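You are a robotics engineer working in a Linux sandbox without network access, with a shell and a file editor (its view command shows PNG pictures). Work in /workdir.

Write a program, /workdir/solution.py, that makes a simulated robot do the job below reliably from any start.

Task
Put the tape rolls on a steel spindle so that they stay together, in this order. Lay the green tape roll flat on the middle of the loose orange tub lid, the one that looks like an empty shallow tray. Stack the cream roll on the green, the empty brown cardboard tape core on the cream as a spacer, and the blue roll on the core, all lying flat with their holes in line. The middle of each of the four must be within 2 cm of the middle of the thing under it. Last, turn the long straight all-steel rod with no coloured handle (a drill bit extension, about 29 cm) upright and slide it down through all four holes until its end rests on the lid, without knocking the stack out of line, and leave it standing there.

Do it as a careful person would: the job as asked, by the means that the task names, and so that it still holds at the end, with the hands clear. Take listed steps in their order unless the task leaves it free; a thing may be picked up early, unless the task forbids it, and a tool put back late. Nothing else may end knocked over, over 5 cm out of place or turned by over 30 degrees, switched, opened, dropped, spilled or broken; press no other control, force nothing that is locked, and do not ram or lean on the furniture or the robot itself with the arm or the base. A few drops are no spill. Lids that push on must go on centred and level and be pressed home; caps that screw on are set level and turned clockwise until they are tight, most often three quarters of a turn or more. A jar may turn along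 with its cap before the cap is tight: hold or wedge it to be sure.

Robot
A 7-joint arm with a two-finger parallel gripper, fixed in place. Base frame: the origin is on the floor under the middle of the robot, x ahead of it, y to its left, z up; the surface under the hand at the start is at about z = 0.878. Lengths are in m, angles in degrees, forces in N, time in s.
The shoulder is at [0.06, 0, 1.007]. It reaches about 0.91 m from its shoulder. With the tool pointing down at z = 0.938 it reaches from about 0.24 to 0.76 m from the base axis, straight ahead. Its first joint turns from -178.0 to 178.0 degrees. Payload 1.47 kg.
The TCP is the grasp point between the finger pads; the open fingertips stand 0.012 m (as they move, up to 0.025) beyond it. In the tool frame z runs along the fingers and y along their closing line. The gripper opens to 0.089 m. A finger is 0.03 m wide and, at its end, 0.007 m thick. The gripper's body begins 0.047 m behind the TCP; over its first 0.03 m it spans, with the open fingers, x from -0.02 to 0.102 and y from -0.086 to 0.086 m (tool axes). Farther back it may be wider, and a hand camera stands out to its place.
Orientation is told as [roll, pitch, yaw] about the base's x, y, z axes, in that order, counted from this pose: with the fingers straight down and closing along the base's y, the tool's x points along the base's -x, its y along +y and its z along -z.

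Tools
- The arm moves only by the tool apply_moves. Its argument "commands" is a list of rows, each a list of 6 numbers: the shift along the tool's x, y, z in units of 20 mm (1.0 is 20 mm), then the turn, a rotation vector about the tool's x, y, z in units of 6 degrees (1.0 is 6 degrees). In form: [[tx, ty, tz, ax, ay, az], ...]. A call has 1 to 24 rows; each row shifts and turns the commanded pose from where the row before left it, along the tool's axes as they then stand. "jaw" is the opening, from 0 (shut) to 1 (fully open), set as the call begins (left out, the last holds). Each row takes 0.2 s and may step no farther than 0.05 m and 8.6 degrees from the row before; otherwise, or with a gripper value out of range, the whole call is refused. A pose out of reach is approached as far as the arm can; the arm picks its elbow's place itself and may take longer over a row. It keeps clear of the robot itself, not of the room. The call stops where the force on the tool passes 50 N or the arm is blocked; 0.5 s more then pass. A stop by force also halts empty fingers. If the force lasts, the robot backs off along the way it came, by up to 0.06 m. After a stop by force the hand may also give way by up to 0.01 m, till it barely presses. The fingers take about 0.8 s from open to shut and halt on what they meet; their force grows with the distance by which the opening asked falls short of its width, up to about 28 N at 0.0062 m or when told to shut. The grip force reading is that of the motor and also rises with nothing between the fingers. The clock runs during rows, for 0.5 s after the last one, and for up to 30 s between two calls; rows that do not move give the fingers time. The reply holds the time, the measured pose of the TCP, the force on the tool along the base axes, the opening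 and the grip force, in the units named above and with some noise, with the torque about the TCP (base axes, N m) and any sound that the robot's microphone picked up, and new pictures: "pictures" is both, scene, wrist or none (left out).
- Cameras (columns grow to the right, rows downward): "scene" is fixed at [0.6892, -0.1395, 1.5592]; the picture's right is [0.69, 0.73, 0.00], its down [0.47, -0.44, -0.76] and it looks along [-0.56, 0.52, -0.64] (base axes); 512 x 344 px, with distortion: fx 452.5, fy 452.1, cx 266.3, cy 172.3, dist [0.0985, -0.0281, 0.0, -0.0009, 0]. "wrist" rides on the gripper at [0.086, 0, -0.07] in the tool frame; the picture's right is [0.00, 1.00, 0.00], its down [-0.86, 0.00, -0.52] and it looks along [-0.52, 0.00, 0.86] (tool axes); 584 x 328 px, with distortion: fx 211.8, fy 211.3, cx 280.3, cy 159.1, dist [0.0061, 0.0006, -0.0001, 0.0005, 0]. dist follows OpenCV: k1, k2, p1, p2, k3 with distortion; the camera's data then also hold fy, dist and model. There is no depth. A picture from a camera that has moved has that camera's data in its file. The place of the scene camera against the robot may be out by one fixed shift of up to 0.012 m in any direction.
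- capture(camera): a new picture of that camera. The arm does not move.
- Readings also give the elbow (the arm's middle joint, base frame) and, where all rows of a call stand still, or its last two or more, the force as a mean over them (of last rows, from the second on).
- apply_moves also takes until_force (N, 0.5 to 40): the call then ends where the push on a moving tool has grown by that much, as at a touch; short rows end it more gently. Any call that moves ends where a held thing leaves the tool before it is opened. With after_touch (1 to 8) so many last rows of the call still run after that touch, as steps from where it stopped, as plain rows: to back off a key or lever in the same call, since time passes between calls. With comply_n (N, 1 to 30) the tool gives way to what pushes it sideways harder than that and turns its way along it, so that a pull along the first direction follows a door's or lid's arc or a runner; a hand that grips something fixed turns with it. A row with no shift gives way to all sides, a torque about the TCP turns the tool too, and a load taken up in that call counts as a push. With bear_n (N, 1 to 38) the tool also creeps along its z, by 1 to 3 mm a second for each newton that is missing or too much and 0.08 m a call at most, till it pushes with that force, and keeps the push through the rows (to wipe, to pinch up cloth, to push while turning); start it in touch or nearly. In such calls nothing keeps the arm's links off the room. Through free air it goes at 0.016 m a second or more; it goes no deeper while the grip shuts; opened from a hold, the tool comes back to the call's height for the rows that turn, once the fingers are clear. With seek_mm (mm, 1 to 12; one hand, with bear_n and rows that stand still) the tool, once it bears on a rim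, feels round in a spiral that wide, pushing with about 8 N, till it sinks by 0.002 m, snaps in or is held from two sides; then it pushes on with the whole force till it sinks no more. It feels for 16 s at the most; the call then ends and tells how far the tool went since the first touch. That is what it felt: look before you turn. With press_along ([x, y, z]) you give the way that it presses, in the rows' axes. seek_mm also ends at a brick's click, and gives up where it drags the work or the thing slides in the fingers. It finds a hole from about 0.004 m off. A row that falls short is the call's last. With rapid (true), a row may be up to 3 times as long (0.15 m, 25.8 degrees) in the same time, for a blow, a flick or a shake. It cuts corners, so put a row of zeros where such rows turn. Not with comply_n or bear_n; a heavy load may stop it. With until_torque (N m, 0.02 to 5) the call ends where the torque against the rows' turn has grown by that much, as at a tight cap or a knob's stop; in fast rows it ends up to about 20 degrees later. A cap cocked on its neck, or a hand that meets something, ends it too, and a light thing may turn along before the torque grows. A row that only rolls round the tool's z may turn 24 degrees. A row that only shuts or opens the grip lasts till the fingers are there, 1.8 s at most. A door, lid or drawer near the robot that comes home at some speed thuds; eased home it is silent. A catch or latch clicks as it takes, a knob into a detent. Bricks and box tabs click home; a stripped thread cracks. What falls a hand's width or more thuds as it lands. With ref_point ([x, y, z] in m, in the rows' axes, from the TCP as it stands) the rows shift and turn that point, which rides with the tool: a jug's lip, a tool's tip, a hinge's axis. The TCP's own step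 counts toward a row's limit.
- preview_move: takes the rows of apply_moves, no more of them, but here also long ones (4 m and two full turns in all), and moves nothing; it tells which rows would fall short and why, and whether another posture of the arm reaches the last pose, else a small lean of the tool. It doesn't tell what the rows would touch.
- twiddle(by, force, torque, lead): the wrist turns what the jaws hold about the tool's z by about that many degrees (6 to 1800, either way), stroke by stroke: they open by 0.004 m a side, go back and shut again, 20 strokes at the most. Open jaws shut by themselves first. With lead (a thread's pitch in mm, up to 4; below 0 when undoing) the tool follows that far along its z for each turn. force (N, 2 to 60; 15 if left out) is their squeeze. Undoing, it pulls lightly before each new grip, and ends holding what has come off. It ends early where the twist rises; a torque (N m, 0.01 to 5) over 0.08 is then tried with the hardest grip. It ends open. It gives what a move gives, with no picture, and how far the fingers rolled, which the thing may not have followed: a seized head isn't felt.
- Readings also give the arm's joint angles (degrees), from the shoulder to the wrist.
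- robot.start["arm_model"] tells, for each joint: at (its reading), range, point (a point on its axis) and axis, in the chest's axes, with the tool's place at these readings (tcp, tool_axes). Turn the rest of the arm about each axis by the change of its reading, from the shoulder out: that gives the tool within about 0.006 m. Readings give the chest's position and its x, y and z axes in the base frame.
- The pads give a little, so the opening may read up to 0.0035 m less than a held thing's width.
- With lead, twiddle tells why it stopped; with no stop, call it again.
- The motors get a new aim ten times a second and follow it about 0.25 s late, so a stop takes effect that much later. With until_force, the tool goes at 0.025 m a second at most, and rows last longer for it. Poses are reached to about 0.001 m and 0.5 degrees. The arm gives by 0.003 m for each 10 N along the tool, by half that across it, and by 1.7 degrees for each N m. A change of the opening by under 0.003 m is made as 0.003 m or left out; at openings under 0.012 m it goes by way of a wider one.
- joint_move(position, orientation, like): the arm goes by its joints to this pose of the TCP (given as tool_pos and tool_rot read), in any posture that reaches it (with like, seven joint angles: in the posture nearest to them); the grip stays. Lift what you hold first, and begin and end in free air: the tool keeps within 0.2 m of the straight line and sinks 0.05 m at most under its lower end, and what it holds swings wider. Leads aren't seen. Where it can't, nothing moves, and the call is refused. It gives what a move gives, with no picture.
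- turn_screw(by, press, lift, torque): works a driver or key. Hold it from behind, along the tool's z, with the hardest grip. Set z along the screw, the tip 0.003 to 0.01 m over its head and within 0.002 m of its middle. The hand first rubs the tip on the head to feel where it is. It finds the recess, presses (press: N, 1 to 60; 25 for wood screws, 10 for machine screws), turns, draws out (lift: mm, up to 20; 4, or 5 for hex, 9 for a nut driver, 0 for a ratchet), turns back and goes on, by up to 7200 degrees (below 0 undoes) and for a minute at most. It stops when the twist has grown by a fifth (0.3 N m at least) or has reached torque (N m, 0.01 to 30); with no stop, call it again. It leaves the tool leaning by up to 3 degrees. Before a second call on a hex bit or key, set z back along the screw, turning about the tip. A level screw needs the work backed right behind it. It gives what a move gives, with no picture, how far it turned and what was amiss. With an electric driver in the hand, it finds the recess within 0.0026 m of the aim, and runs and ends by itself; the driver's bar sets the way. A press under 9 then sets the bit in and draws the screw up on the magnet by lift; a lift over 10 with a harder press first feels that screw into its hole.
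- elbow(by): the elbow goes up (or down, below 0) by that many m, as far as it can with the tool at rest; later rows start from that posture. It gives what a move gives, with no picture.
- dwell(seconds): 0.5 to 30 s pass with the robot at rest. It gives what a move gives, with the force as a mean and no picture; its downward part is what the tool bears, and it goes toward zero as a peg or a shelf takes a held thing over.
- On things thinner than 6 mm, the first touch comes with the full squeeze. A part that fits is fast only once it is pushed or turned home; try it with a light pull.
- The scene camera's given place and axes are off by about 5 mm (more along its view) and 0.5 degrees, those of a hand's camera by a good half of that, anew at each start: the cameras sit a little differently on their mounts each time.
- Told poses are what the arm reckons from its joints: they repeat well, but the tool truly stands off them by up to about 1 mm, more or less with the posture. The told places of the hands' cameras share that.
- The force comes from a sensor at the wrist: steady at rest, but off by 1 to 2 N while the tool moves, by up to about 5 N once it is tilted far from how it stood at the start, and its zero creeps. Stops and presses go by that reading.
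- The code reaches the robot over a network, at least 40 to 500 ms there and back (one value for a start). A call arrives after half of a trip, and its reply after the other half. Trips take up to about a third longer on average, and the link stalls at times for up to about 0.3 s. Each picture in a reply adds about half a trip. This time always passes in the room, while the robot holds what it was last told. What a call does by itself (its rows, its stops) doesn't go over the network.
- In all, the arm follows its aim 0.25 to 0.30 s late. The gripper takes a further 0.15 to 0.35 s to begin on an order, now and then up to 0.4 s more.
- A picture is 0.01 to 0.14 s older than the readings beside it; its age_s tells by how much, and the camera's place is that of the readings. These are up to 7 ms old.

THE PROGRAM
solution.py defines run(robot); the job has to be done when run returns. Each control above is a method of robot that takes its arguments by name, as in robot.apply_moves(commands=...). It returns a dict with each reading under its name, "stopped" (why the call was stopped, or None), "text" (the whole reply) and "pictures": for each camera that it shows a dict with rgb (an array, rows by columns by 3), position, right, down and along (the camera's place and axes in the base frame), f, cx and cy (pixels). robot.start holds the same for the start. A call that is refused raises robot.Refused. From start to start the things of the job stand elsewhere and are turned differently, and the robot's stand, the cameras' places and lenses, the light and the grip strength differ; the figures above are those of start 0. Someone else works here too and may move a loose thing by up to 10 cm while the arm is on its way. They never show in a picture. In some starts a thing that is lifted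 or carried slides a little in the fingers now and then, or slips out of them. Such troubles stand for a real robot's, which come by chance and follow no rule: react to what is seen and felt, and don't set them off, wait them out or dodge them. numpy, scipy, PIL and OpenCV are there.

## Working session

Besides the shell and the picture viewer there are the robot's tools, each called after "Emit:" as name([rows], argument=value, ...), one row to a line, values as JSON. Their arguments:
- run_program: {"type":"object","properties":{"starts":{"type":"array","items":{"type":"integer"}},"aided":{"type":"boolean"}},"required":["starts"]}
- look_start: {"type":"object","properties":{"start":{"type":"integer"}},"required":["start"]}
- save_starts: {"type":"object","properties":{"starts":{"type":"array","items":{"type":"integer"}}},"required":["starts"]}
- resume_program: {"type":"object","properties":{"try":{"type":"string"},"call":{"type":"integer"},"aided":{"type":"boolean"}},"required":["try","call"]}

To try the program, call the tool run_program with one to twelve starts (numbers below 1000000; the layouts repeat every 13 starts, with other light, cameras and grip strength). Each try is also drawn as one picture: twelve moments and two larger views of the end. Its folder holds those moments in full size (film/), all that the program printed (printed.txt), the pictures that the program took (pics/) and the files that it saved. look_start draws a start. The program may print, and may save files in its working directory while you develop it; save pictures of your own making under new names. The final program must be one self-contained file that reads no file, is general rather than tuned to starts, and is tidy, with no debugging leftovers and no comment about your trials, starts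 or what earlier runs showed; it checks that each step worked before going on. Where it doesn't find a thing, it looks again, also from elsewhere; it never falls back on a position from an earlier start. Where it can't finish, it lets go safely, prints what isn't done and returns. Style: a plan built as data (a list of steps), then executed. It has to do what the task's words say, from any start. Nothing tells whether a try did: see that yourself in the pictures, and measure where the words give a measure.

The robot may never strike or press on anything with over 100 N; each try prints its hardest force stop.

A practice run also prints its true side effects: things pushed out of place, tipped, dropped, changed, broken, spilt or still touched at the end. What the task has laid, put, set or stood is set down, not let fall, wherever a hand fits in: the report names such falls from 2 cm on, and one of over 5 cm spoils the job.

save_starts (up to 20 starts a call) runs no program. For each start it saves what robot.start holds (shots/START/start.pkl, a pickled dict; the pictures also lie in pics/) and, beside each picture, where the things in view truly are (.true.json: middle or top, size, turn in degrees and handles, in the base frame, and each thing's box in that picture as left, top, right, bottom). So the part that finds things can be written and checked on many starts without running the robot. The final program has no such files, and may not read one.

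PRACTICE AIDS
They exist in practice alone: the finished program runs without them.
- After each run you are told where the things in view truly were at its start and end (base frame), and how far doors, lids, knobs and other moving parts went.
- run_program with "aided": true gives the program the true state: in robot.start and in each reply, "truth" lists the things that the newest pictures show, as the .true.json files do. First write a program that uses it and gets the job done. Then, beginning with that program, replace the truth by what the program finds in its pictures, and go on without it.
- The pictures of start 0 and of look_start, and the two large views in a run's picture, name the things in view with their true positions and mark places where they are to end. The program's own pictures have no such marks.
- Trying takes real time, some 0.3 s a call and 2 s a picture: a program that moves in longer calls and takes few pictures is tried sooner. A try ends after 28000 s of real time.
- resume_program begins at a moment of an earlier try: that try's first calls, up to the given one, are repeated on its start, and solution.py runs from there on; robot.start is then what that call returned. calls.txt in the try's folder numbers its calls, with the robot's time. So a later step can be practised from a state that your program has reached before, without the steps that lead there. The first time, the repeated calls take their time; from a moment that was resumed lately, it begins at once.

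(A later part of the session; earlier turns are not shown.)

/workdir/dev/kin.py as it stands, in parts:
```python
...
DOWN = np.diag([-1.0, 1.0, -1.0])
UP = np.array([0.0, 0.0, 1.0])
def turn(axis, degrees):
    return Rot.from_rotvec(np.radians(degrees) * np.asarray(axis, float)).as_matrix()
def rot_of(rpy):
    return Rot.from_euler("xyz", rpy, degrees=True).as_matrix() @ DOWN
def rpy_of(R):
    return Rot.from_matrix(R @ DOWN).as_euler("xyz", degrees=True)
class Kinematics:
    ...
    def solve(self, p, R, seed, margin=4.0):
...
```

```bash
cd /workdir/dev && cat > exp1_body.py <<'E'
import pickle, time
LOG=[]
class Arm:
    def __init__(self, robot):
        self.robot=robot; self.last=robot.start; self.kin=Kinematics(robot.start); self.tag=''
        self.truth={}
        self.note(robot.start,'start')
    def note(self, r, what):
        self.last=r
        for t in r.get('truth',[]) or []:
            n=t['name']
            if n=='tape roll': n={36:'green',24:'cream',48:'blue'}[round(t['size'][2]*1000)]
            n={'spent tape roll':'core','tub lid':'lid','drill bit extension':'rod'}.get(n,n)
            if n in self.truth and np.linalg.norm(np.array(self.truth[n]['centre'])-t['centre'])>0.0015 or n not in self.truth and n in('green','cream','blue','core','lid','rod'):
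                print('     *',n,t['centre'],t.get('yaw'),t.get('tilt'),t.get('foot_top_z'))
            self.truth[n]=t
        LOG.append((self.tag,what,r))
        print(len(LOG)-1,self.tag,what,r['clock'],r['tool_pos'],r['tool_rot'],'F',r['wrist_force'],'T',r['wrist_torque'],'w',r['width'],r['grasp_force'],'q',[round(a) for a in r['joint angles']],r['stopped'] or '')
        extra=[l for l in r['text'].split('\n') if l.split(':')[0] not in ('clock','tool_pos','tool_rot','wrist_force','wrist_torque','width','grasp_force','joint angles','elbow','chest position','chest axes','truth')]
        if extra: print('       ',str(extra)[:400])
        return r
    @property
    def p(self): return np.array(self.last['tool_pos'])
    @property
    def R(self): return rot_of(self.last['tool_rot'])
    @property
    def q(self): return np.array(self.last['joint angles'])
    def go(self, p, R=None, step=0.03, **kw):
        p0,R0=self.p,self.R
        R=R0 if R is None else R
        rv=Rot.from_matrix(R0.T@R).as_rotvec()
        n=int(max(1,np.ceil(np.linalg.norm(p-p0)/step),np.ceil(np.degrees(np.linalg.norm(rv))/7)))
        rows=[];Rk=R0
        for k in range(n):
            rows.append([*(Rk.T@(p-p0)/n/0.02),*(np.degrees(rv)/n/6)])
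            Rk=Rk@Rot.from_rotvec(rv/n).as_matrix()
        rows=np.round(rows,5).tolist()
        while rows:
            part,rows=rows[:24],rows[24:]
            k=dict(kw)
            if rows: k.pop('pictures',None)
            r=self.note(self.robot.apply_moves(commands=part,**k),'go '+str(np.round(p,4)))
            if r['stopped']: break
        return r
    def jaw(self,w,**kw):
        return self.note(self.robot.apply_moves(commands=[[0]*6]*3,jaw=w/0.089,**kw),'jaw')
    def jump(self,p,R,seed):
        q=self.kin.solve(p,R,seed)
        return self.note(self.robot.joint_move(position=list(p),orientation=list(rpy_of(R)),like=list(q)),'jump')
    def look(self,which='both'):
        return self.note(self.robot.apply_moves(commands=[[0]*6]*2,pictures=which),'look')
def facing(h,t=0):
    return turn(UP,h)@turn([0,1,0],-t)@turn(UP,180)@DOWN
def unit(h): return np.array([np.cos(np.radians(h)),np.sin(np.radians(h)),0])
def bearing(p): return np.degrees(np.arctan2(p[1],p[0]-0.06))
def run(robot):
    a=Arm(robot)
    try: job(a)
    finally: pickle.dump(LOG,open('log.pkl','wb'))
def job(a):
    C=lambda n: np.array(a.truth[n]['centre'])
    a.go(np.r_[a.p[:2],1.26])
    lid=C('lid'); b=bearing(lid)
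    a.tag='survey'
    for k,dh in enumerate([90,0,-90]):
        R=facing(b+dh,20); p=lid+0.06*unit(b)+[0,0,0.33]
        if k==0: a.jump(p,R,[b,0,0,90,0,90,-dh])
        else: a.go(p,R)
        a.look()
    top=0.909
    for name,side,h,rg,depth in [('green',150,0.036,0.0465,0.026),('cream',-30,0.024,0.0465,0.019),('core',200,0.036,0.054,0.026),('blue',215,0.048,0.0465,0.028)]:
        a.tag=name
        c=C(name); b=bearing(c)
        hd=min([side+90,side-90],key=lambda x:abs((x-b+180)%360-180))
        R=facing(hd)
        g=c+rg*unit(side); g[2]=c[2]+h/2-depth+0.024
        a.go(np.r_[a.p[:2],1.2])
        a.go(np.r_[g[:2],1.2],R,jaw=0.05/0.089); a.look()
        c=C(name);g=c+rg*unit(side); g[2]=c[2]+h/2-depth+0.024
        a.go(g+[0,0,0.06],R); a.look()
        c=C(name);g=c+rg*unit(side); g[2]=c[2]+h/2-depth+0.024
        a.go(g+[0,0,0.05],R)
        a.go(g,R,until_force=8); a.look()
        a.jaw(0); a.look()
        zc=top+h/2+0.03
        a.go(a.p+[0,0,zc-c[2]],R,step=0.02); a.look()
        off=a.p-C(name)
        lid=C('lid')
        a.go(np.r_[lid[:2]+(C(name)-lid)[:2]*0.0,zc]+off,R,step=0.02); a.look()
        off=a.p-C(name);lid=C('lid')
        a.go(np.r_[lid[:2],top+h/2+0.008]+off,R,step=0.02); a.look()
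        a.go(a.p-[0,0,0.025],R,step=0.002,until_force=4); a.look()
        a.jaw(0.05); a.look()
        a.go(a.p+[0,0,0.06],R,step=0.02); a.look()
        top+=h
    a.tag='rod'
    u=unit(a.truth['rod']['yaw']+90)
    if u[1]<0:u=-u
    hd=np.degrees(np.arctan2(-u[1],-u[0]))
    R=facing(hd)
    g=C('rod')-0.06*u; g[2]=0.897+0.026
    a.go(np.r_[a.p[:2],1.25])
    a.jump(np.r_[g[:2],1.25],R,[50,0,0,90,0,90,120]); a.look()
    a.go(g+[0,0,0.1],R,jaw=0.04/0.089); a.look()
    g=C('rod')-0.06*u; g[2]=0.897+0.026
    a.go(g+[0,0,0.02],R); a.look()
    a.go(g,R,until_force=5); a.look()
    a.jaw(0); a.look()
    a.go(g+[0,0,0.04],R,step=0.01); a.look()
    a.go(np.r_[g[:2],1.2],R,step=0.02); a.look()
    lid=C('lid'); b=bearing(lid)
    a.go(np.r_[g[:2],1.2],facing(b-10)); a.look()
    a.go(np.r_[g[:2],1.2],facing(b+90)); a.look()
    a.go(np.r_[g[:2],1.3],facing(b+90,90)); a.look()
    R=a.R
    off=a.p-C('rod')
    a.go(np.r_[lid[:2],top+0.145+0.03]+off,R,step=0.02); a.look()
    a.go(np.r_[lid[:2],0.9+0.145+0.015]+off,R,step=0.015); a.look()
    a.go(a.p-[0,0,0.03],R,step=0.002,until_force=3); a.look()
    a.jaw(0.02); a.look()
    a.jaw(0.08); a.look()
    a.go(a.p-0.08*R[:,2],R); a.look()
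    a.go(a.p+[0,0,0.1],R); a.look()
E
cat kin.py exp1_body.py > ../solution.py
```

```text
(no output)
```

Emit:
run_program(starts=[0], aided=true)

```text
start 0: the program ran to its end; ended at 221 s after 130 calls; force stops 0; side effects: tape core doesn't lie flat; tape roll doesn't lie flat; picture: runs/002_start0/film.png
truly, at the start (base frame, m): tape roll middle [0.325, 0.17, 0.916], turned 45.0 degrees; tub lid middle [0.233, 0.29, 0.903], turned 135.0 degrees; tape roll middle [0.123, 0.369, 0.909], turned 53.0 degrees; spent tape roll middle [0.419, 0.277, 0.916], turned 45.0 degrees; tape roll middle [0.488, 0.431, 0.922], turned 45.0 degrees; drill bit extension middle [0.309, 0.448, 0.904], turned 22.0 degrees; water bottle cap middle [0.033, 0.459, 1.095], turned 65.0 degrees; water bottle middle [0.034, 0.458, 0.992], turned 65.0 degrees; small mixing paddle middle [0.119, 0.542, 0.909], turned -39.0 degrees; spare cabinet panel middle [0.398, 0.504, 0.888], turned 44.0 degrees; half sandpaper sheet middle [-0.025, 0.64, 0.975], its own corners [[-0.024, 0.533, 0.975], [0.078, 0.669, 0.975], [-0.025, 0.747, 0.976], [-0.128, 0.611, 0.975]], 100% lying open; patch compound tub middle [-0.018, 0.647, 0.926], turned 49.0 degrees; spray wand middle [0.347, 0.713, 0.915], turned 13.0 degrees; nail set middle [0.569, 0.336, 0.905], turned -17.0 degrees
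truly, at the end (base frame, m): tape roll middle [0.216, 0.304, 0.924], turned 47.0 degrees; tub lid middle [0.232, 0.291, 0.903], turned 135.0 degrees; tape roll middle [0.123, 0.369, 0.909], turned 53.0 degrees; spent tape roll middle [0.239, 0.284, 0.953], turned 46.0 degrees; tape roll middle [0.295, 0.234, 0.949], turned 36.0 degrees; drill bit extension middle [0.234, 0.289, 1.046], turned -121.0 degrees; water bottle cap middle [0.033, 0.459, 1.095], turned 65.0 degrees; nail set middle [0.569, 0.336, 0.905], turned -17.0 degrees; spare cabinet panel middle [0.398, 0.504, 0.888], turned 44.0 degrees; water bottle middle [0.034, 0.459, 0.992], turned 65.0 degrees; hose swivel middle [0.612, 0.399, 0.913], turned 25.0 degrees
truly, parts that move: spray bottle trigger turns from 0 (shut) to 24 (open) degrees: -0 at the start, -0 to -0 on the way, -0 at the end
      ["joints allow a turn about the tool's z of: [310.0, -40.0]", "stopped in row 10: the force on the tool changed by as much as was asked; the commanded pose now lies on the row's line, as far along as the tool got"]
122 rod look 209.2 [0.248, 0.2797, 1.1065] [43.7, 89.6, 13.1] F [0.1, 0.2, 0.3] T [-0.01, 0.01, 0.03] w 0.0093 27.7 q [-3, 2, 19, 123, 61, 123, -135] 
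        ['mean force: [0.14, 0.11, 0.53]', "joints allow a turn about the tool's z of: [310.0, -40.0]"]
123 rod jaw 211.0 [0.248, 0.2797, 1.1066] [43.5, 89.6, 12.9] F [0.1, 0.0, 0.3] T [-0.04, -0.02, 0.02] w 0.0195 0.1 q [-3, 2, 19, 123, 61, 123, -135] 
        ['mean force: [0.09, 0.07, 0.34]', "joints allow a turn about the tool's z of: [310.0, -40.0]"]
124 rod look 212.1 [0.248, 0.2797, 1.1066] [43.5, 89.6, 12.9] F [-0.1, 0.0, 0.3] T [-0.05, -0.03, 0.0] w 0.0195 0.0 q [-3, 2, 19, 123, 61, 123, -135] 
        ['mean force: [0.06, 0.05, 0.31]', "joints allow a turn about the tool's z of: [310.0, -40.0]"]
125 rod jaw 214.3 [0.248, 0.2797, 1.1066] [43.6, 89.6, 13.0] F [0.0, 0.2, 0.3] T [-0.05, -0.03, 0.05] w 0.0797 0.0 q [-3, 2, 19, 123, 61, 123, -135] 
        ['mean force: [0.07, 0.07, 0.32]', "joints allow a turn about the tool's z of: [310.0, -40.0]"]
126 rod look 215.4 [0.248, 0.2797, 1.1066] [43.5, 89.6, 12.9] F [0.0, 0.0, 0.2] T [-0.04, -0.02, 0.01] w 0.0797 0.1 q [-3, 2, 19, 123, 61, 123, -135] 
        ['mean force: [0.04, 0.07, 0.31]', "joints allow a turn about the tool's z of: [310.0, -40.0]"]
127 rod go [0.3169 0.239  1.1067] 216.8 [0.3174, 0.2388, 1.1064] [-161.9, 89.8, 167.4] F [0.1, 0.5, 0.3] T [-0.03, -0.04, 0.07] w 0.0797 0.2 q [-6, 14, 16, 110, 55, 128, -134] 
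        ["joints allow a turn about the tool's z of: [310.0, -40.0]"]
128 rod look 217.9 [0.3174, 0.2388, 1.1064] [-161.7, 89.8, 167.6] F [0.1, 0.3, 0.3] T [-0.04, -0.03, 0.05] w 0.0797 0.0 q [-6, 14, 16, 110, 55, 128, -134] 
        ['mean force: [-0.06, 0.26, 0.32]', "joints allow a turn about the tool's z of: [310.0, -40.0]"]
129 rod go [0.3174 0.2388 1.2064] 219.5 [0.3172, 0.2386, 1.2068] [55.4, 89.7, 24.7] F [0.2, -0.1, 0.4] T [-0.04, -0.03, 0.01] w 0.08 0.0 q [-8, 8, 16, 102, 65, 136, -120] 
        ["joints allow a turn about the tool's z of: [290.0, -50.0]"]
130 rod look 220.6 [0.3172, 0.2388, 1.2063] [85.1, 89.7, 54.4] F [0.1, -0.1, 0.2] T [-0.04, -0.01, 0.0] w 0.0797 0.0 q [-8, 8, 16, 103, 65, 136, -120] 
        ['mean force: [0.11, 0.07, 0.29]', "joints allow a turn about the tool's z of: [290.0, -50.0]"]
```

View /workdir/runs/002_start0/film.png

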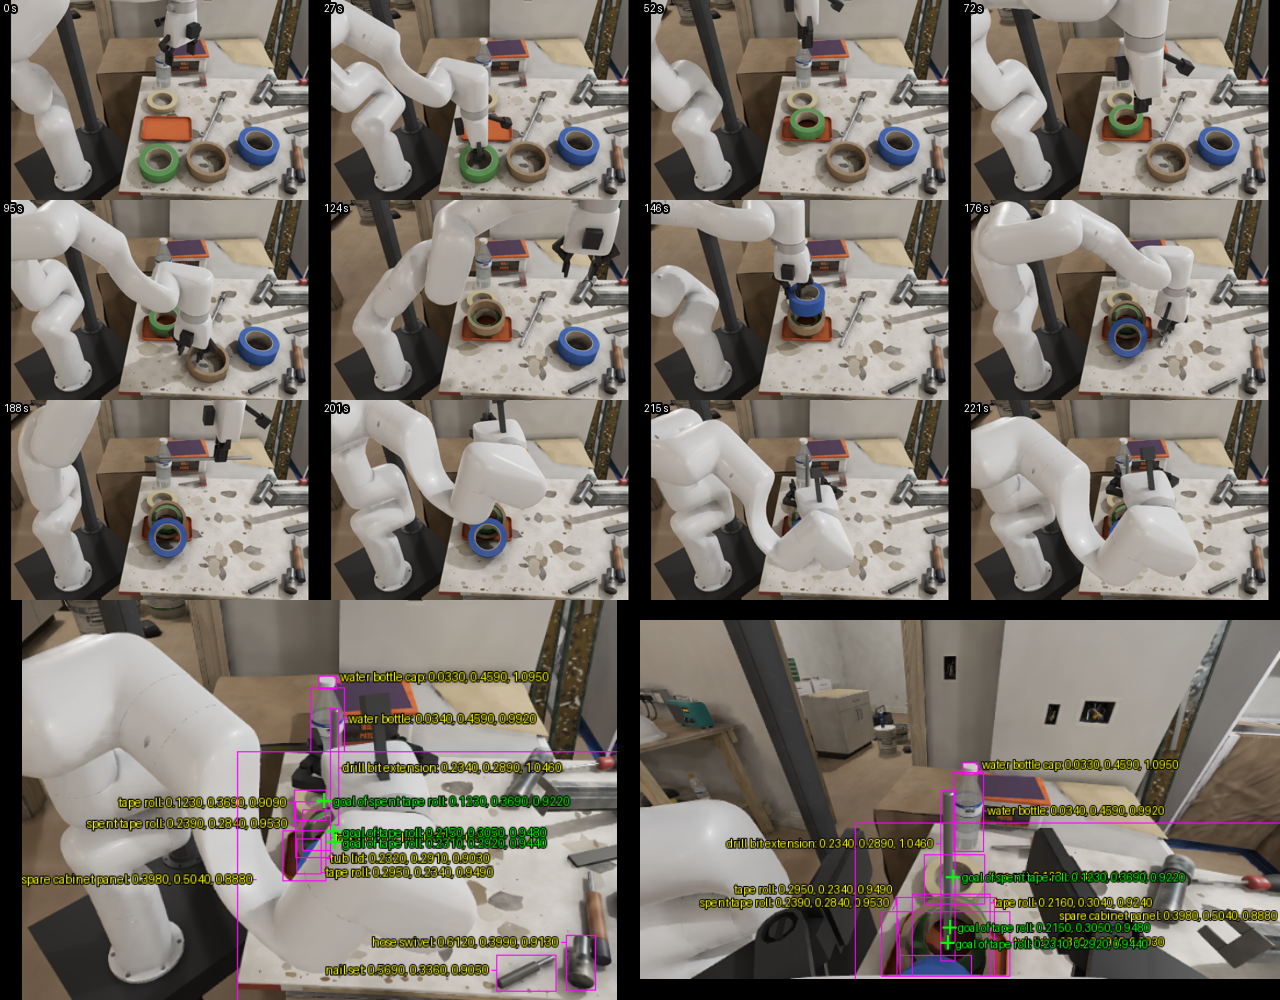

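```bash
cd /workdir/runs/002_start0; ls | head; ls pics | head -5; grep -v "joints allow" printed.txt | cut -c1-200 | sed -n 1,75p
```

```text
calls.txt
film
film.png
log.pkl
pics
printed.txt
solution.py
000_scene.json
000_scene.png
000_wrist.json
000_wrist.png
003_scene.json
     * green [0.325, 0.17, 0.916] 45.0 0 [0.898, 0.934]
     * lid [0.233, 0.29, 0.903] 135.0 0 [0.897, 0.909]
     * cream [0.123, 0.369, 0.909] 53.0 0 [0.896, 0.921]
     * core [0.419, 0.277, 0.916] 45.0 0 [0.898, 0.934]
     * blue [0.488, 0.431, 0.922] 45.0 0 [0.897, 0.946]
     * rod [0.309, 0.448, 0.904] 22.0 1 [0.894, 0.914]
0  start 0.0 [0.1873, 0.3894, 1.127] [-0.1, 0.1, 0.0] F [0.0, 0.0, 0.0] T [0.0, 0.0, 0.0] w 0.0887 0.1 q [71, -12, 0, 103, 0, 89, -108] 
1  go [0.1873 0.3894 1.26  ] 1.6 [0.1879, 0.3895, 1.2597] [-0.1, 0.1, 0.0] F [0.0, 0.0, -0.2] T [0.0, 0.0, 0.0] w 0.0887 0.1 q [70, 0, 2, 67, 0, 113, -108] 
2 survey jump 3.0 [0.2638, 0.3412, 1.2337] [0.0, 20.0, -30.7] F [-0.1, -0.1, -0.1] T [0.02, -0.01, -0.04] w 0.0887 0.0 q [48, -6, -1, 81, 20, 109, -97] 
3 survey look 4.1 [0.2639, 0.3411, 1.2334] [0.0, 20.0, -31.0] F [-0.6, -0.4, 0.2] T [0.04, -0.08, -0.04] w 0.0887 0.1 q [48, -6, -1, 81, 20, 109, -97] 
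4 survey go [0.2637 0.3415 1.233 ] 7.5 [0.2637, 0.3414, 1.2331] [-0.1, 20.1, -120.6] F [-0.3, -0.6, 0.0] T [0.05, -0.03, 0.01] w 0.0887 0.1 q [33, -27, 17, 104, 11, 82, -10] 
5 survey look 8.6 [0.2637, 0.3414, 1.2331] [-0.1, 20.0, -120.6] F [-0.5, -0.3, -0.1] T [0.04, -0.08, -0.01] w 0.0887 0.1 q [33, -27, 17, 104, 11, 83, -10] 
6 survey go [0.2637 0.3415 1.233 ] 12.0 [0.2632, 0.3414, 1.2335] [-0.3, 20.0, 149.0] F [0.3, -0.4, 0.1] T [0.06, 0.03, 0.02] w 0.0887 0.1 q [2, -14, 56, 82, -8, 105, 87] 
7 survey look 13.1 [0.2635, 0.3413, 1.2333] [-0.3, 20.0, 149.2] F [0.1, -0.3, 0.3] T [0.04, 0.02, 0.02] w 0.0887 0.0 q [2, -14, 56, 82, -8, 105, 86] 
8 green go [0.2635 0.3413 1.2   ] 14.3 [0.2637, 0.3414, 1.1996] [-0.2, 20.0, 149.1] F [0.0, -0.4, 0.4] T [0.04, 0.02, 0.01] w 0.0887 0.0 q [4, -19, 52, 91, -5, 99, 85] 
9 green go [0.2847 0.1932 1.2   ] 17.8 [0.2852, 0.1931, 1.2009] [0.0, 0.0, -120.0] F [0.0, -0.2, 0.2] T [0.02, 0.0, 0.0] w 0.0499 0.0 q [30, -29, 6, 104, 3, 104, -23] 
10 green look 18.9 [0.2852, 0.1932, 1.2009] [0.1, -0.1, -120.1] F [-0.3, -0.3, 0.1] T [0.03, -0.05, 0.0] w 0.0499 0.1 q [30, -29, 6, 104, 3, 104, -23] 
11 green go [0.2847 0.1932 0.992 ] 21.1 [0.2841, 0.1927, 0.9921] [0.1, -0.1, -120.1] F [-0.1, 0.0, -0.2] T [-0.01, -0.02, -0.01] w 0.0499 0.0 q [31, -36, 8, 144, 5, 72, -24] 
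12 green look 22.2 [0.2838, 0.1927, 0.992] [0.1, -0.1, -120.2] F [0.0, -0.1, -0.1] T [0.01, 0.01, 0.0] w 0.0499 0.0 q [31, -36, 8, 145, 5, 72, -24] 
13 green go [0.2847 0.1932 0.982 ] 23.2 [0.2845, 0.1936, 0.9824] [0.1, -0.1, -119.7] F [-0.1, -0.3, 0.1] T [0.03, -0.01, 0.0] w 0.0499 0.0 q [31, -36, 8, 146, 5, 70, -24] 
14 green go [0.2847 0.1932 0.932 ] 25.9 [0.2849, 0.1931, 0.9315] [0.1, -0.1, -119.7] F [0.0, 0.0, 0.0] T [-0.01, 0.0, 0.01] w 0.0499 0.1 q [31, -33, 9, 153, 5, 60, -24] 
15 green look 27.0 [0.2851, 0.193, 0.9317] [-0.4, 0.0, -120.2] F [0.0, -0.2, -0.1] T [0.02, 0.01, 0.0] w 0.0499 0.1 q [31, -33, 8, 153, 6, 61, -24] 
16 green jaw 29.0 [0.2851, 0.1932, 0.9317] [-0.2, 0.1, -120.0] F [0.0, 0.3, -0.1] T [-0.01, -0.05, 0.04] w 0.0217 27.3 q [31, -33, 9, 153, 6, 60, -24] 
17 green look 30.1 [0.2852, 0.1932, 0.9317] [-0.2, 0.1, -120.0] F [-0.1, 0.5, 0.1] T [-0.03, -0.05, 0.04] w 0.0217 27.6 q [31, -33, 9, 153, 6, 60, -24] 
     * green [0.324, 0.171, 0.957] 45.0 0 [0.939, 0.975]
18 green go [0.2852 0.1932 0.9727] 31.5 [0.2844, 0.1931, 0.9729] [-0.1, 0.0, -120.1] F [-0.1, -0.1, -1.6] T [0.04, 0.04, 0.0] w 0.0217 27.8 q [31, -36, 8, 147, 5, 68, -24] 
19 green look 32.6 [0.2843, 0.1932, 0.9726] [-0.1, 0.0, -120.1] F [0.0, -0.1, -1.7] T [0.05, 0.05, 0.0] w 0.0217 27.9 q [31, -36, 8, 147, 5, 68, -24] 
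     * green [0.233, 0.29, 0.957] 45.0 0 [0.938, 0.975]
20 green go [0.1933 0.3122 0.9726] 35.0 [0.1933, 0.3121, 0.9726] [0.0, 0.0, -120.1] F [0.0, -0.2, -1.5] T [0.06, 0.06, 0.0] w 0.0217 28.1 q [38, -29, 25, 140, 13, 66, -4] 
21 green look 36.1 [0.1937, 0.3116, 0.9725] [0.0, 0.0, -120.1] F [0.0, -0.5, -1.6] T [0.09, 0.06, 0.0] w 0.0217 28.0 q [38, -29, 25, 140, 13, 66, -5] 
     * green [0.233, 0.29, 0.935] 45.0 0 [0.916, 0.953]
22 green go [0.1937 0.3116 0.9505] 37.3 [0.1941, 0.3117, 0.9505] [0.0, 0.0, -120.1] F [-0.2, 0.3, -1.3] T [-0.02, 0.02, 0.0] w 0.0217 28.0 q [38, -27, 26, 143, 13, 62, -4] 
23 green look 38.4 [0.1942, 0.3117, 0.9505] [0.0, 0.0, -120.1] F [-0.3, 0.2, -1.3] T [0.0, 0.02, 0.0] w 0.0217 27.3 q [38, -27, 26, 143, 13, 62, -4] 
     * green [0.234, 0.291, 0.927] 45.0 0 [0.909, 0.945]
24 green go [0.1942 0.3117 0.9255] 40.3 [0.1942, 0.3123, 0.9431] [0.0, 0.1, -120.1] F [-0.1, -0.2, 0.0] T [0.07, -0.01, 0.0] w 0.0217 28.0 q [38, -27, 26, 144, 13, 61, -4] stopped in row 6: the force 
25 green look 41.4 [0.1942, 0.3123, 0.9431] [0.0, 0.1, -120.1] F [0.1, 0.0, -0.1] T [0.09, 0.02, 0.01] w 0.0217 27.5 q [38, -27, 26, 144, 13, 61, -4] 
26 green jaw 43.4 [0.1942, 0.3123, 0.9431] [0.0, 0.1, -119.6] F [-0.4, -0.1, 0.0] T [0.02, -0.06, 0.0] w 0.0499 0.0 q [38, -27, 26, 144, 13, 61, -5] 
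27 green look 44.5 [0.1942, 0.3123, 0.9431] [0.0, 0.1, -119.6] F [-0.1, 0.1, -0.1] T [-0.02, -0.02, 0.0] w 0.0499 0.0 q [38, -27, 26, 144, 13, 61, -5] 
28 green go [0.1942 0.3123 1.0031] 46.1 [0.1941, 0.312, 1.0027] [0.0, 0.0, -120.1] F [0.0, 0.1, -0.3] T [-0.01, 0.0, 0.0] w 0.0499 0.0 q [38, -30, 24, 136, 12, 72, -4] 
29 green look 47.2 [0.194, 0.312, 1.0029] [0.0, -0.1, -120.1] F [-0.1, -0.2, -0.2] T [0.02, -0.02, 0.01] w 0.0499 0.1 q [38, -30, 24, 136, 12, 72, -4] 
30 cream go [0.194 0.312 1.2  ] 49.4 [0.1941, 0.3124, 1.2004] [0.0, -0.1, -120.1] F [0.3, 0.0, 0.0] T [0.0, 0.04, 0.0] w 0.0499 0.1 q [36, -23, 21, 98, 8, 103, -2] 
31 cream go [0.1633 0.3458 1.2   ] 50.5 [0.1628, 0.3465, 1.2002] [0.1, -0.1, -120.1] F [-0.1, -0.1, 0.1] T [0.01, 0.0, 0.01] w 0.0499 0.1 q [37, -20, 27, 95, 9, 102, 4] 
32 cream look 51.6 [0.1629, 0.3461, 1.2002] [0.0, -0.1, -120.1] F [-0.1, 0.0, -0.1] T [-0.01, -0.01, 0.0] w 0.0499 0.1 q [37, -20, 27, 95, 9, 102, 4] 
33 cream go [0.1633 0.3458 0.986 ] 54.0 [0.1643, 0.3455, 0.9855] [0.0, -0.1, -120.1] F [0.3, 0.1, -0.2] T [-0.01, 0.06, 0.01] w 0.0499 0.0 q [39, -25, 30, 135, 13, 68, 1] 
34 cream look 55.1 [0.164, 0.3452, 0.9855] [0.0, -0.1, -120.1] F [0.3, -0.1, 0.0] T [0.01, 0.04, 0.0] w 0.0499 0.0 q [39, -25, 30, 135, 13, 68, 2] 
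35 cream go [0.1633 0.3458 0.976 ] 56.1 [0.1633, 0.3463, 0.9755] [0.0, -0.1, -120.1] F [0.0, 0.1, -0.1] T [-0.02, 0.01, 0.01] w 0.0499 0.1 q [39, -25, 30, 136, 13, 66, 2] 
36 cream go [0.1633 0.3458 0.926 ] 57.9 [0.1629, 0.3461, 0.9598] [0.1, -0.1, -120.2] F [-0.3, -0.5, 1.3] T [-0.01, -0.05, -0.01] w 0.0499 0.8 q [39, -24, 31, 138, 14, 63, 2] stopped in row 2: the forc
37 cream look 59.0 [0.1629, 0.3462, 0.9599] [0.1, -0.1, -120.2] F [-0.4, -0.3, 1.1] T [-0.03, -0.07, -0.01] w 0.0499 0.3 q [39, -24, 31, 138, 14, 63, 2] 
     * green [0.216, 0.302, 0.927] 46.0 1 [0.908, 0.946]
38 cream jaw 61.2 [0.164, 0.3464, 0.9606] [0.3, 0.2, -120.0] F [0.2, 0.1, 2.4] T [0.0, -0.05, 0.01] w 0.0 22.0 q [39, -24, 31, 138, 13, 63, 2] 
39 cream look 62.3 [0.1639, 0.3463, 0.9606] [0.3, 0.2, -120.0] F [0.2, -0.1, 2.7] T [0.02, -0.03, 0.01] w 0.0 22.7 q [39, -24, 31, 138, 13, 63, 2] 
     * green [0.217, 0.301, 0.924] 46.0 5 [0.901, 0.947]
40 cream go [0.1639 0.3463 1.0386] 63.9 [0.1643, 0.3457, 1.0374] [-0.3, 0.0, -120.0] F [0.0, -0.1, -0.4] T [0.01, 0.0, 0.0] w 0.0 23.0 q [39, -27, 28, 128, 13, 77, 1] 
41 cream look 65.0 [0.1639, 0.346, 1.0376] [-0.3, -0.1, -120.0] F [-0.1, 0.1, -0.1] T [-0.01, -0.01, 0.0] w 0.0 22.3 q [39, -26, 28, 127, 13, 77, 1] 
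42 cream go [0.2739 0.268  1.1156] 67.4 [0.2739, 0.2673, 1.1154] [0.0, 0.0, -119.9] F [-0.1, -0.1, -0.2] T [0.0, 0.0, 0.0] w 0.0 21.7 q [33, -26, 14, 117, 6, 89, -15] 
43 cream look 68.5 [0.2736, 0.2678, 1.1152] [0.1, 0.0, -119.9] F [-0.3, 0.0, -0.3] T [0.0, -0.04, 0.0] w 0.0 22.4 q [33, -26, 14, 117, 6, 89, -15] 
44 cream go [0.3836 0.1898 1.1712] 70.9 [0.3838, 0.1899, 1.1721] [0.0, 0.0, -119.9] F [-0.4, 0.2, 0.0] T [-0.04, -0.04, 0.0] w 0.0 22.3 q [27, -16, 3, 100, 1, 96, -30] 
45 cream look 72.0 [0.3838, 0.1894, 1.1721] [0.1, 0.0, -119.9] F [-0.2, -0.1, -0.2] T [0.01, -0.03, 0.0] w 0.0 22.8 q [27, -16, 3, 100, 1, 96, -30] 
46 cream go [0.3838 0.1894 1.1471] 75.4 [0.3842, 0.1896, 1.1469] [0.1, 0.0, -119.9] F [0.0, -0.3, -0.2] T [0.04, 0.01, 0.01] w 0.0 22.3 q [27, -18, 3, 105, 1, 92, -30] 
47 cream look 76.5 [0.3843, 0.1897, 1.1471] [0.1, 0.0, -119.9] F [-0.1, -0.3, -0.3] T [0.04, -0.02, 0.01] w 0.0 22.9 q [27, -18, 3, 105, 1, 92, -30] 
48 cream jaw 78.7 [0.3843, 0.1897, 1.1471] [0.1, 0.0, -119.9] F [-0.1, -0.3, -0.3] T [0.03, -0.01, 0.01] w 0.0505 0.0 q [27, -18, 3, 105, 1, 92, -30] 
49 cream look 79.8 [0.3843, 0.1897, 1.1471] [0.1, 0.0, -119.9] F [0.0, -0.3, -0.2] T [0.03, 0.0, 0.01] w 0.0505 0.0 q [27, -18, 3, 105, 1, 92, -30] 
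50 cream go [0.3843 0.1897 1.2071] 81.4 [0.384, 0.1896, 1.2072] [0.1, 0.0, -119.9] F [0.0, 0.1, -0.3] T [-0.02, 0.01, 0.0] w 0.0505 0.0 q [27, -14, 3, 91, 1, 102, -30] 
51 cream look 82.5 [0.3838, 0.1896, 1.2071] [0.1, 0.0, -119.9] F [-0.2, 0.0, -0.2] T [0.0, -0.02, 0.0] w 0.0505 0.1 q [27, -14, 3, 91, 1, 102, -30] 
52 core go [0.3838 0.1896 1.2   ] 83.5 [0.3838, 0.1895, 1.2002] [0.0, -0.1, -119.9] F [-0.1, 0.1, 0.0] T [-0.01, -0.02, 0.01] w 0.0505 0.1 q [27, -14, 3, 93, 1, 101, -30] 
53 core go [0.3683 0.2585 1.2   ] 85.8 [0.3687, 0.2588, 1.2002] [-0.1, 0.2, -70.3] F [-0.1, -0.5, -0.5] T [0.06, 0.01, 0.01] w 0.0505 0.1 q [34, -9, 5, 88, 1, 101, -70] 
54 core look 86.9 [0.3687, 0.2588, 1.2002] [-0.2, 0.2, -70.4] F [0.2, -0.2, -0.1] T [0.02, 0.03, 0.0] w 0.0505 0.0 q [34, -9, 5, 88, 1, 101, -70] 
55 core go [0.3683 0.2585 0.992 ] 89.1 [0.3694, 0.2588, 0.9924] [0.1, -0.1, -69.9] F [0.3, 0.9, -0.1] T [-0.11, 0.03, 0.0] w 0.0505 0.0 q [34, -14, 6, 127, 1, 67, -71] 
56 core look 90.2 [0.3691, 0.2585, 0.9927] [0.2, 0.0, -69.9] F [0.3, 0.1, 0.0] T [-0.02, 0.05, 0.0] w 0.0505 0.0 q [34, -14, 6, 127, 1, 66, -71] 
57 core go [0.3683 0.2585 0.982 ] 91.2 [0.3675, 0.2589, 0.9819] [0.2, 0.0, -69.9] F [0.0, -0.1, 0.0] T [0.02, 0.01, 0.0] w 0.0505 0.1 q [34, -14, 6, 129, 1, 65, -71] 
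58 core go [0.3683 0.2585 0.932 ] 93.9 [0.3685, 0.2583, 0.9318] [-0.3, -0.2, -69.9] F [0.0, -0.2, 0.4] T [0.03, 0.01, 0.01] w 0.0505 0.0 q [34, -10, 6, 134, 1, 57, -71] 
59 core look 95.0 [0.3686, 0.2584, 0.9322] [-0.2, -0.2, -69.9] F [-0.2, -0.2, 0.2] T [0.03, -0.02, 0.01] w 0.0505 0.1 q [34, -10, 6, 134, 1, 57, -71] 
60 core jaw 97.2 [0.3686, 0.2584, 0.9321] [-0.3, -0.2, -69.9] F [0.3, -0.2, 0.3] T [0.01, 0.06, 0.01] w 0.0124 27.8 q [34, -10, 6, 134, 1, 57, -71] 
61 core look 98.3 [0.3686, 0.2584, 0.9321] [-0.3, -0.2, -69.9] F [0.1, -0.1, 0.4] T [-0.01, 0.02, 0.01] w 0.0124 28.0 q [34, -10, 6, 134, 1, 57, -71] 
     * core [0.42, 0.275, 1.017] 43.0 1 [0.998, 1.036]
```

```bash
cd /workdir/runs/002_start0; grep -v "joints allow" printed.txt | cut -c1-175 | sed -n '/rod jump/,/123 rod/p' | grep -v " look " ; python3 - <<'E'
import pickle,cv2,numpy as np
L=pickle.load(open('log.pkl','rb'))
def g(i,c): return L[i][2]['pictures'][c]['rgb'][:,:,::-1]
ids=[12,15,19,21,29,37,107,111]
print([(i,L[i][0],L[i][1]) for i in range(98,131) if L[i][1]=='look'])
ims=[g(i,'wrist').copy() if L[i][1]=='look' else g(i+1,'wrist').copy() for i in ids]
cv2.imwrite('/workdir/v/a.png',np.vstack([np.hstack(ims[i:i+2]) for i in range(0,8,2)]))
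E
```

```text
97 rod jump 162.9 [0.3319, 0.3923, 1.2506] [0.0, -0.2, 112.0] F [-0.1, 0.0, 0.7] T [-0.03, -0.02, 0.01] w 0.0499 0.1 q [51, 16, 6, 48, -2, 116, 124] 
99 rod go [0.3315 0.3924 1.023 ] 166.4 [0.3315, 0.3914, 1.0237] [0.0, 0.3, 112.0] F [0.0, -0.2, 0.0] T [0.02, 0.01, 0.01] w 0.04 0.0 q [48, 0, 7, 108, 0, 73, 123] 
101 rod go [0.3315 0.3924 0.943 ] 168.9 [0.3314, 0.3921, 0.9433] [0.0, -0.2, 112.0] F [-0.1, -0.3, 0.0] T [0.04, -0.02, 0.01] w 0.04 0.0 q [48, 3, 7, 118, 0, 59, 123] 
103 rod go [0.3315 0.3924 0.923 ] 171.6 [0.3316, 0.3922, 0.9228] [0.0, -0.2, 112.0] F [-0.5, -0.4, 0.0] T [0.04, -0.07, 0.01] w 0.04 0.0 q [48, 4, 8, 120, 0, 56, 124] 
105 rod jaw 174.7 [0.3311, 0.3927, 0.923] [-0.1, 0.0, 112.0] F [-0.5, 0.0, 0.0] T [0.03, -0.02, 0.06] w 0.0093 27.3 q [48, 4, 8, 120, -1, 56, 124] 
     * rod [0.31, 0.448, 0.943] 22.0 0 [0.934, 0.953]
107 rod go [0.3315 0.3924 0.963 ] 177.6 [0.3322, 0.3929, 0.9626] [-0.1, 0.1, 111.9] F [0.1, -0.1, -1.5] T [-0.1, -0.02, 0.01] w 0.0093 27.6 q [48, 2, 8, 116, 0, 63, 124] 
     * rod [0.31, 0.448, 1.181] 22.0 1 [1.17, 1.191]
109 rod go [0.3315 0.3924 1.2   ] 181.9 [0.3322, 0.3923, 1.1994] [0.1, -0.2, 112.0] F [0.0, -0.3, -1.1] T [-0.06, -0.04, 0.0] w 0.0093 27.9 q [47, 7, 9, 70, -1, 103, 124] 
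     * rod [0.293, 0.347, 1.182] 139.0 1 [1.172, 1.191]
111 rod go [0.3315 0.3924 1.2   ] 187.3 [0.3315, 0.3926, 1.2008] [0.1, -0.1, -130.8] F [0.0, -0.2, -1.0] T [0.11, -0.06, -0.01] w 0.0093 28.4 q [41, 7, 16, 69, -2, 104, 8] 
     * rod [0.384, 0.363, 1.181] -120.0 1 [1.171, 1.191]
113 rod go [0.3315 0.3924 1.2   ] 192.2 [0.3318, 0.3926, 1.1998] [-0.2, -0.2, -30.1] F [-0.5, -0.1, -1.2] T [0.05, 0.02, 0.01] w 0.0093 28.2 q [36, 7, 23, 70, -3, 104, -92] 
     * rod [0.315, 0.402, 1.241] -121.0 89 [1.096, 1.386]
115 rod go [0.3315 0.3924 1.3   ] 196.7 [0.3319, 0.3916, 1.3009] [99.6, 89.8, 69.1] F [-0.1, -0.2, -0.6] T [-0.07, -0.08, -0.03] w 0.0093 28.4 q [6, 19, 25, 78, 79, 119, -97] 
     * rod [0.231, 0.291, 1.229] -121.0 89 [1.084, 1.374]
117 rod go [0.2483 0.2806 1.2886] 200.0 [0.2477, 0.2806, 1.2891] [72.1, 89.8, 41.5] F [0.0, 0.2, -1.0] T [-0.04, -0.02, 0.04] w 0.0093 28.1 q [-5, -6, 18, 107, 80, 136, -107] 
     * rod [0.231, 0.289, 1.06] -121.0 89 [0.915, 1.206]
119 rod go [0.2483 0.2806 1.1206] 204.3 [0.2481, 0.28, 1.1208] [-37.9, 89.7, -68.4] F [0.0, 0.2, -0.8] T [-0.06, -0.05, 0.03] w 0.0093 27.8 q [-3, 1, 19, 122, 62, 124, -132] 
     * rod [0.232, 0.29, 1.046] -121.0 89 [0.901, 1.191]
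121 rod go [0.248  0.2799 1.091 ] 208.1 [0.248, 0.2798, 1.1066] [43.6, 89.6, 13.0] F [0.3, -0.1, 0.7] T [-0.04, -0.03, 0.01] w 0.0093 27.9 q [-3, 2, 19, 123, 61, 123, -135] st
123 rod jaw 211.0 [0.248, 0.2797, 1.1066] [43.5, 89.6, 12.9] F [0.1, 0.0, 0.3] T [-0.04, -0.02, 0.02] w 0.0195 0.1 q [-3, 2, 19, 123, 61, 123, -135] 
[(98, 'rod', 'look'), (100, 'rod', 'look'), (102, 'rod', 'look'), (104, 'rod', 'look'), (106, 'rod', 'look'), (108, 'rod', 'look'), (110, 'rod', 'look'), (112, 'rod', 'look'), (114, 'rod', 'look'), (116, 'rod', 'look'), (118, 'rod', 'look'), (120, 'rod', 'look'), (122, 'rod', 'look'), (124, 'rod', 'look'), (126, 'rod', 'look'), (128, 'rod', 'look'), (130, 'rod', 'look')]
```

View /workdir/v/a.png

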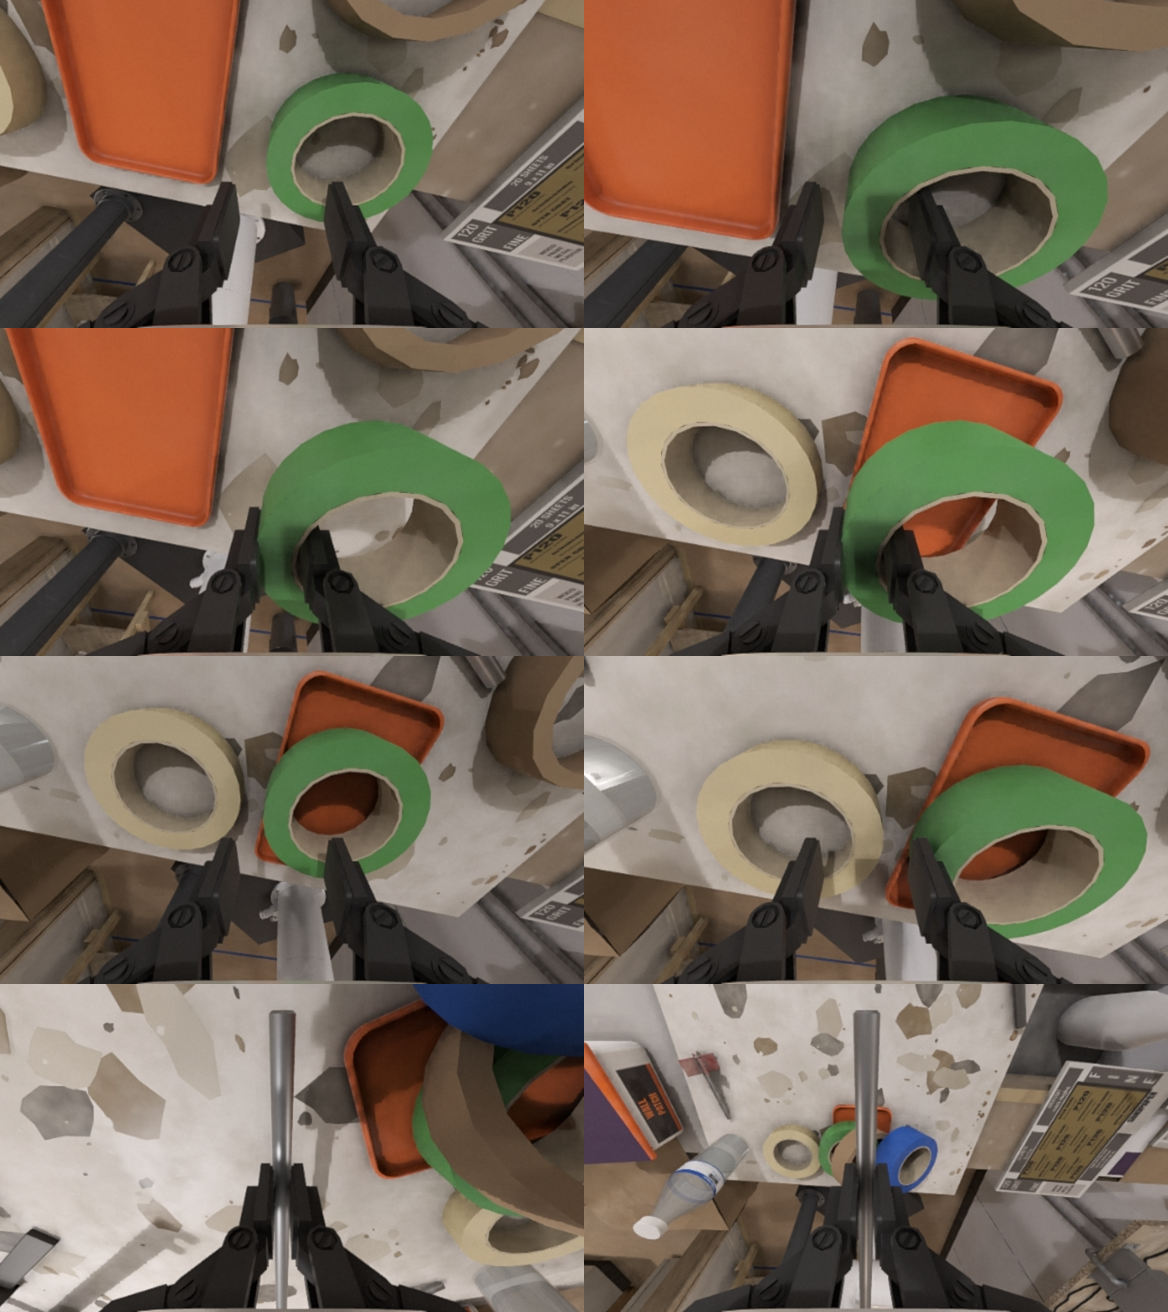

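Emit:
save_starts(starts=[20,21,22,23,24,25,26,27,28,29,30,31,32,33,34,35,36,37,38,39])

```text
shots/20: start.pkl, pics/000_scene.true.json, pics/000_wrist.true.json
shots/21: start.pkl, pics/000_scene.true.json, pics/000_wrist.true.json
shots/22: start.pkl, pics/000_scene.true.json, pics/000_wrist.true.json
shots/23: start.pkl, pics/000_scene.true.json, pics/000_wrist.true.json
shots/24: start.pkl, pics/000_scene.true.json, pics/000_wrist.true.json
shots/25: start.pkl, pics/000_scene.true.json, pics/000_wrist.true.json
shots/26: start.pkl, pics/000_scene.true.json, pics/000_wrist.true.json
shots/27: start.pkl, pics/000_scene.true.json, pics/000_wrist.true.json
shots/28: start.pkl, pics/000_scene.true.json, pics/000_wrist.true.json
shots/29: start.pkl, pics/000_scene.true.json, pics/000_wrist.true.json
shots/30: start.pkl, pics/000_scene.true.json, pics/000_wrist.true.json
shots/31: start.pkl, pics/000_scene.true.json, pics/000_wrist.true.json
shots/32: start.pkl, pics/000_scene.true.json, pics/000_wrist.true.json
shots/33: start.pkl, pics/000_scene.true.json, pics/000_wrist.true.json
shots/34: start.pkl, pics/000_scene.true.json, pics/000_wrist.true.json
shots/35: start.pkl, pics/000_scene.true.json, pics/000_wrist.true.json
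shots/36: start.pkl, pics/000_scene.true.json, pics/000_wrist.true.json
shots/37: start.pkl, pics/000_scene.true.json, pics/000_wrist.true.json
shots/38: start.pkl, pics/000_scene.true.json, pics/000_wrist.true.json
shots/39: start.pkl, pics/000_scene.true.json, pics/000_wrist.true.json
```

Emit:
save_starts(starts=[40,41,42,43,44,45,46,47,48,49,50,51,52,53,54,55,56,57,58,59])

```text
shots/40: start.pkl, pics/000_scene.true.json, pics/000_wrist.true.json
shots/41: start.pkl, pics/000_scene.true.json, pics/000_wrist.true.json
shots/42: start.pkl, pics/000_scene.true.json, pics/000_wrist.true.json
shots/43: start.pkl, pics/000_scene.true.json, pics/000_wrist.true.json
shots/44: start.pkl, pics/000_scene.true.json, pics/000_wrist.true.json
shots/45: start.pkl, pics/000_scene.true.json, pics/000_wrist.true.json
shots/46: start.pkl, pics/000_scene.true.json, pics/000_wrist.true.json
shots/47: start.pkl, pics/000_scene.true.json, pics/000_wrist.true.json
shots/48: start.pkl, pics/000_scene.true.json, pics/000_wrist.true.json
shots/49: start.pkl, pics/000_scene.true.json, pics/000_wrist.true.json
shots/50: start.pkl, pics/000_scene.true.json, pics/000_wrist.true.json
shots/51: start.pkl, pics/000_scene.true.json, pics/000_wrist.true.json
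shots/52: start.pkl, pics/000_scene.true.json, pics/000_wrist.true.json
shots/53: start.pkl, pics/000_scene.true.json, pics/000_wrist.true.json
shots/54: start.pkl, pics/000_scene.true.json, pics/000_wrist.true.json
shots/55: start.pkl, pics/000_scene.true.json, pics/000_wrist.true.json
shots/56: start.pkl, pics/000_scene.true.json, pics/000_wrist.true.json
shots/57: start.pkl, pics/000_scene.true.json, pics/000_wrist.true.json
shots/58: start.pkl, pics/000_scene.true.json, pics/000_wrist.true.json
shots/59: start.pkl, pics/000_scene.true.json, pics/000_wrist.true.json
```

```bash
cd /workdir/dev && cat > data.py <<'E'
import pickle, json, numpy as np, cv2
def key(t):
    n=t['name']
    if n=='tape roll': return {36:'green',24:'cream',48:'blue'}[round(t['size'][2]*1000)]
    return {'spent tape roll':'core','tub lid':'lid','drill bit extension':'rod','water bottle':'bottle'}.get(n,n)
def shot(s):
    d=pickle.load(open(f'/workdir/shots/{s}/start.pkl','rb')); T={}
    for s2 in range(s%13,60,13):
      for c in ['scene','wrist']:
        for t in json.load(open(f'/workdir/shots/{s2}/pics/000_{c}.true.json'))['things']: T[key(t)]=t
    return d,T
def proj(p,X):
    A=np.array([p['right'],p['down'],p['along']]); Y=(X-p['position'])@A.T
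    x=Y[...,:2]/Y[...,2:]; r2=(x**2).sum(-1,keepdims=True); k=p['dist']
    x=x*(1+k[0]*r2+k[1]*r2**2)
    return x*[p['f'],p['fy']]+[p['cx'],p['cy']]
E
python3 - <<'E'
from data import *
import matplotlib; matplotlib.use('Agg'); import matplotlib.pyplot as plt
fig,ax=plt.subplots(2,2,figsize=(14,11)); ax=ax.ravel()
a=np.linspace(0,2*np.pi,60,endpoint=False)
rows={}
for s in range(60):
    d,T=shot(s)
    for cam in ['scene','wrist']:
        p=d['pictures'][cam]; im=p['rgb'].astype(float)
        def med(X):
            uv=np.round(proj(p,X)).astype(int); ok=(uv[:,0]>=0)&(uv[:,1]>=0)&(uv[:,0]<im.shape[1])&(uv[:,1]<(im.shape[0] if cam=='scene' else 195))
            return np.median(im[uv[ok,1],uv[ok,0]],0) if ok.mean()>0.6 else None
        rng=np.random.default_rng(0)
        w=med(np.array(T['rod']['centre'])+rng.uniform(-1,1,(300,3))*[0.08,0.08,0])
        if w is None: continue
        rows.setdefault('white',[]).append(w)
        for n,r in [('green',.049),('cream',.049),('blue',.049),('core',.055),('lid',.03)]:
            c=np.array(T[n]['centre']); 
            m=med(c+np.c_[r*np.cos(a),r*np.sin(a),0*a+T[n]['size'][2]/2])
            if m is None: continue
            col={'cream':'y','core':'saddlebrown','lid':'orangered'}.get(n,n)
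            l=np.log(m+4); lw=np.log(w+4)
            ax[0].plot(l[0]-l[1],l[2]-l[1],'o' if cam=='scene' else 'x',color=col)
            l=l-lw
            ax[1].plot(l[0]-l[1],l[2]-l[1],'o' if cam=='scene' else 'x',color=col)
            ax[2].plot(l[2]-l[1],l[1],'o' if cam=='scene' else 'x',color=col)
            rows.setdefault(n,[]).append([l[0]-l[1],l[2]-l[1],l[1]])
        ax[0].plot(lw[0]-lw[1],lw[2]-lw[1],'k.')
        ax[3].plot(s,w[1],'o' if cam=='scene' else 'x')
for n,v in rows.items(): print(n,np.median(v,0).round(3),np.std(v,0).round(3),np.min(v,0).round(3),np.max(v,0).round(3))
plt.tight_layout();plt.savefig('/workdir/v/a.png',dpi=70)
E
```

```text
Traceback (most recent call last):
  File "<stdin>", line 2, in <module>
ModuleNotFoundError: No module named 'matplotlib'
```

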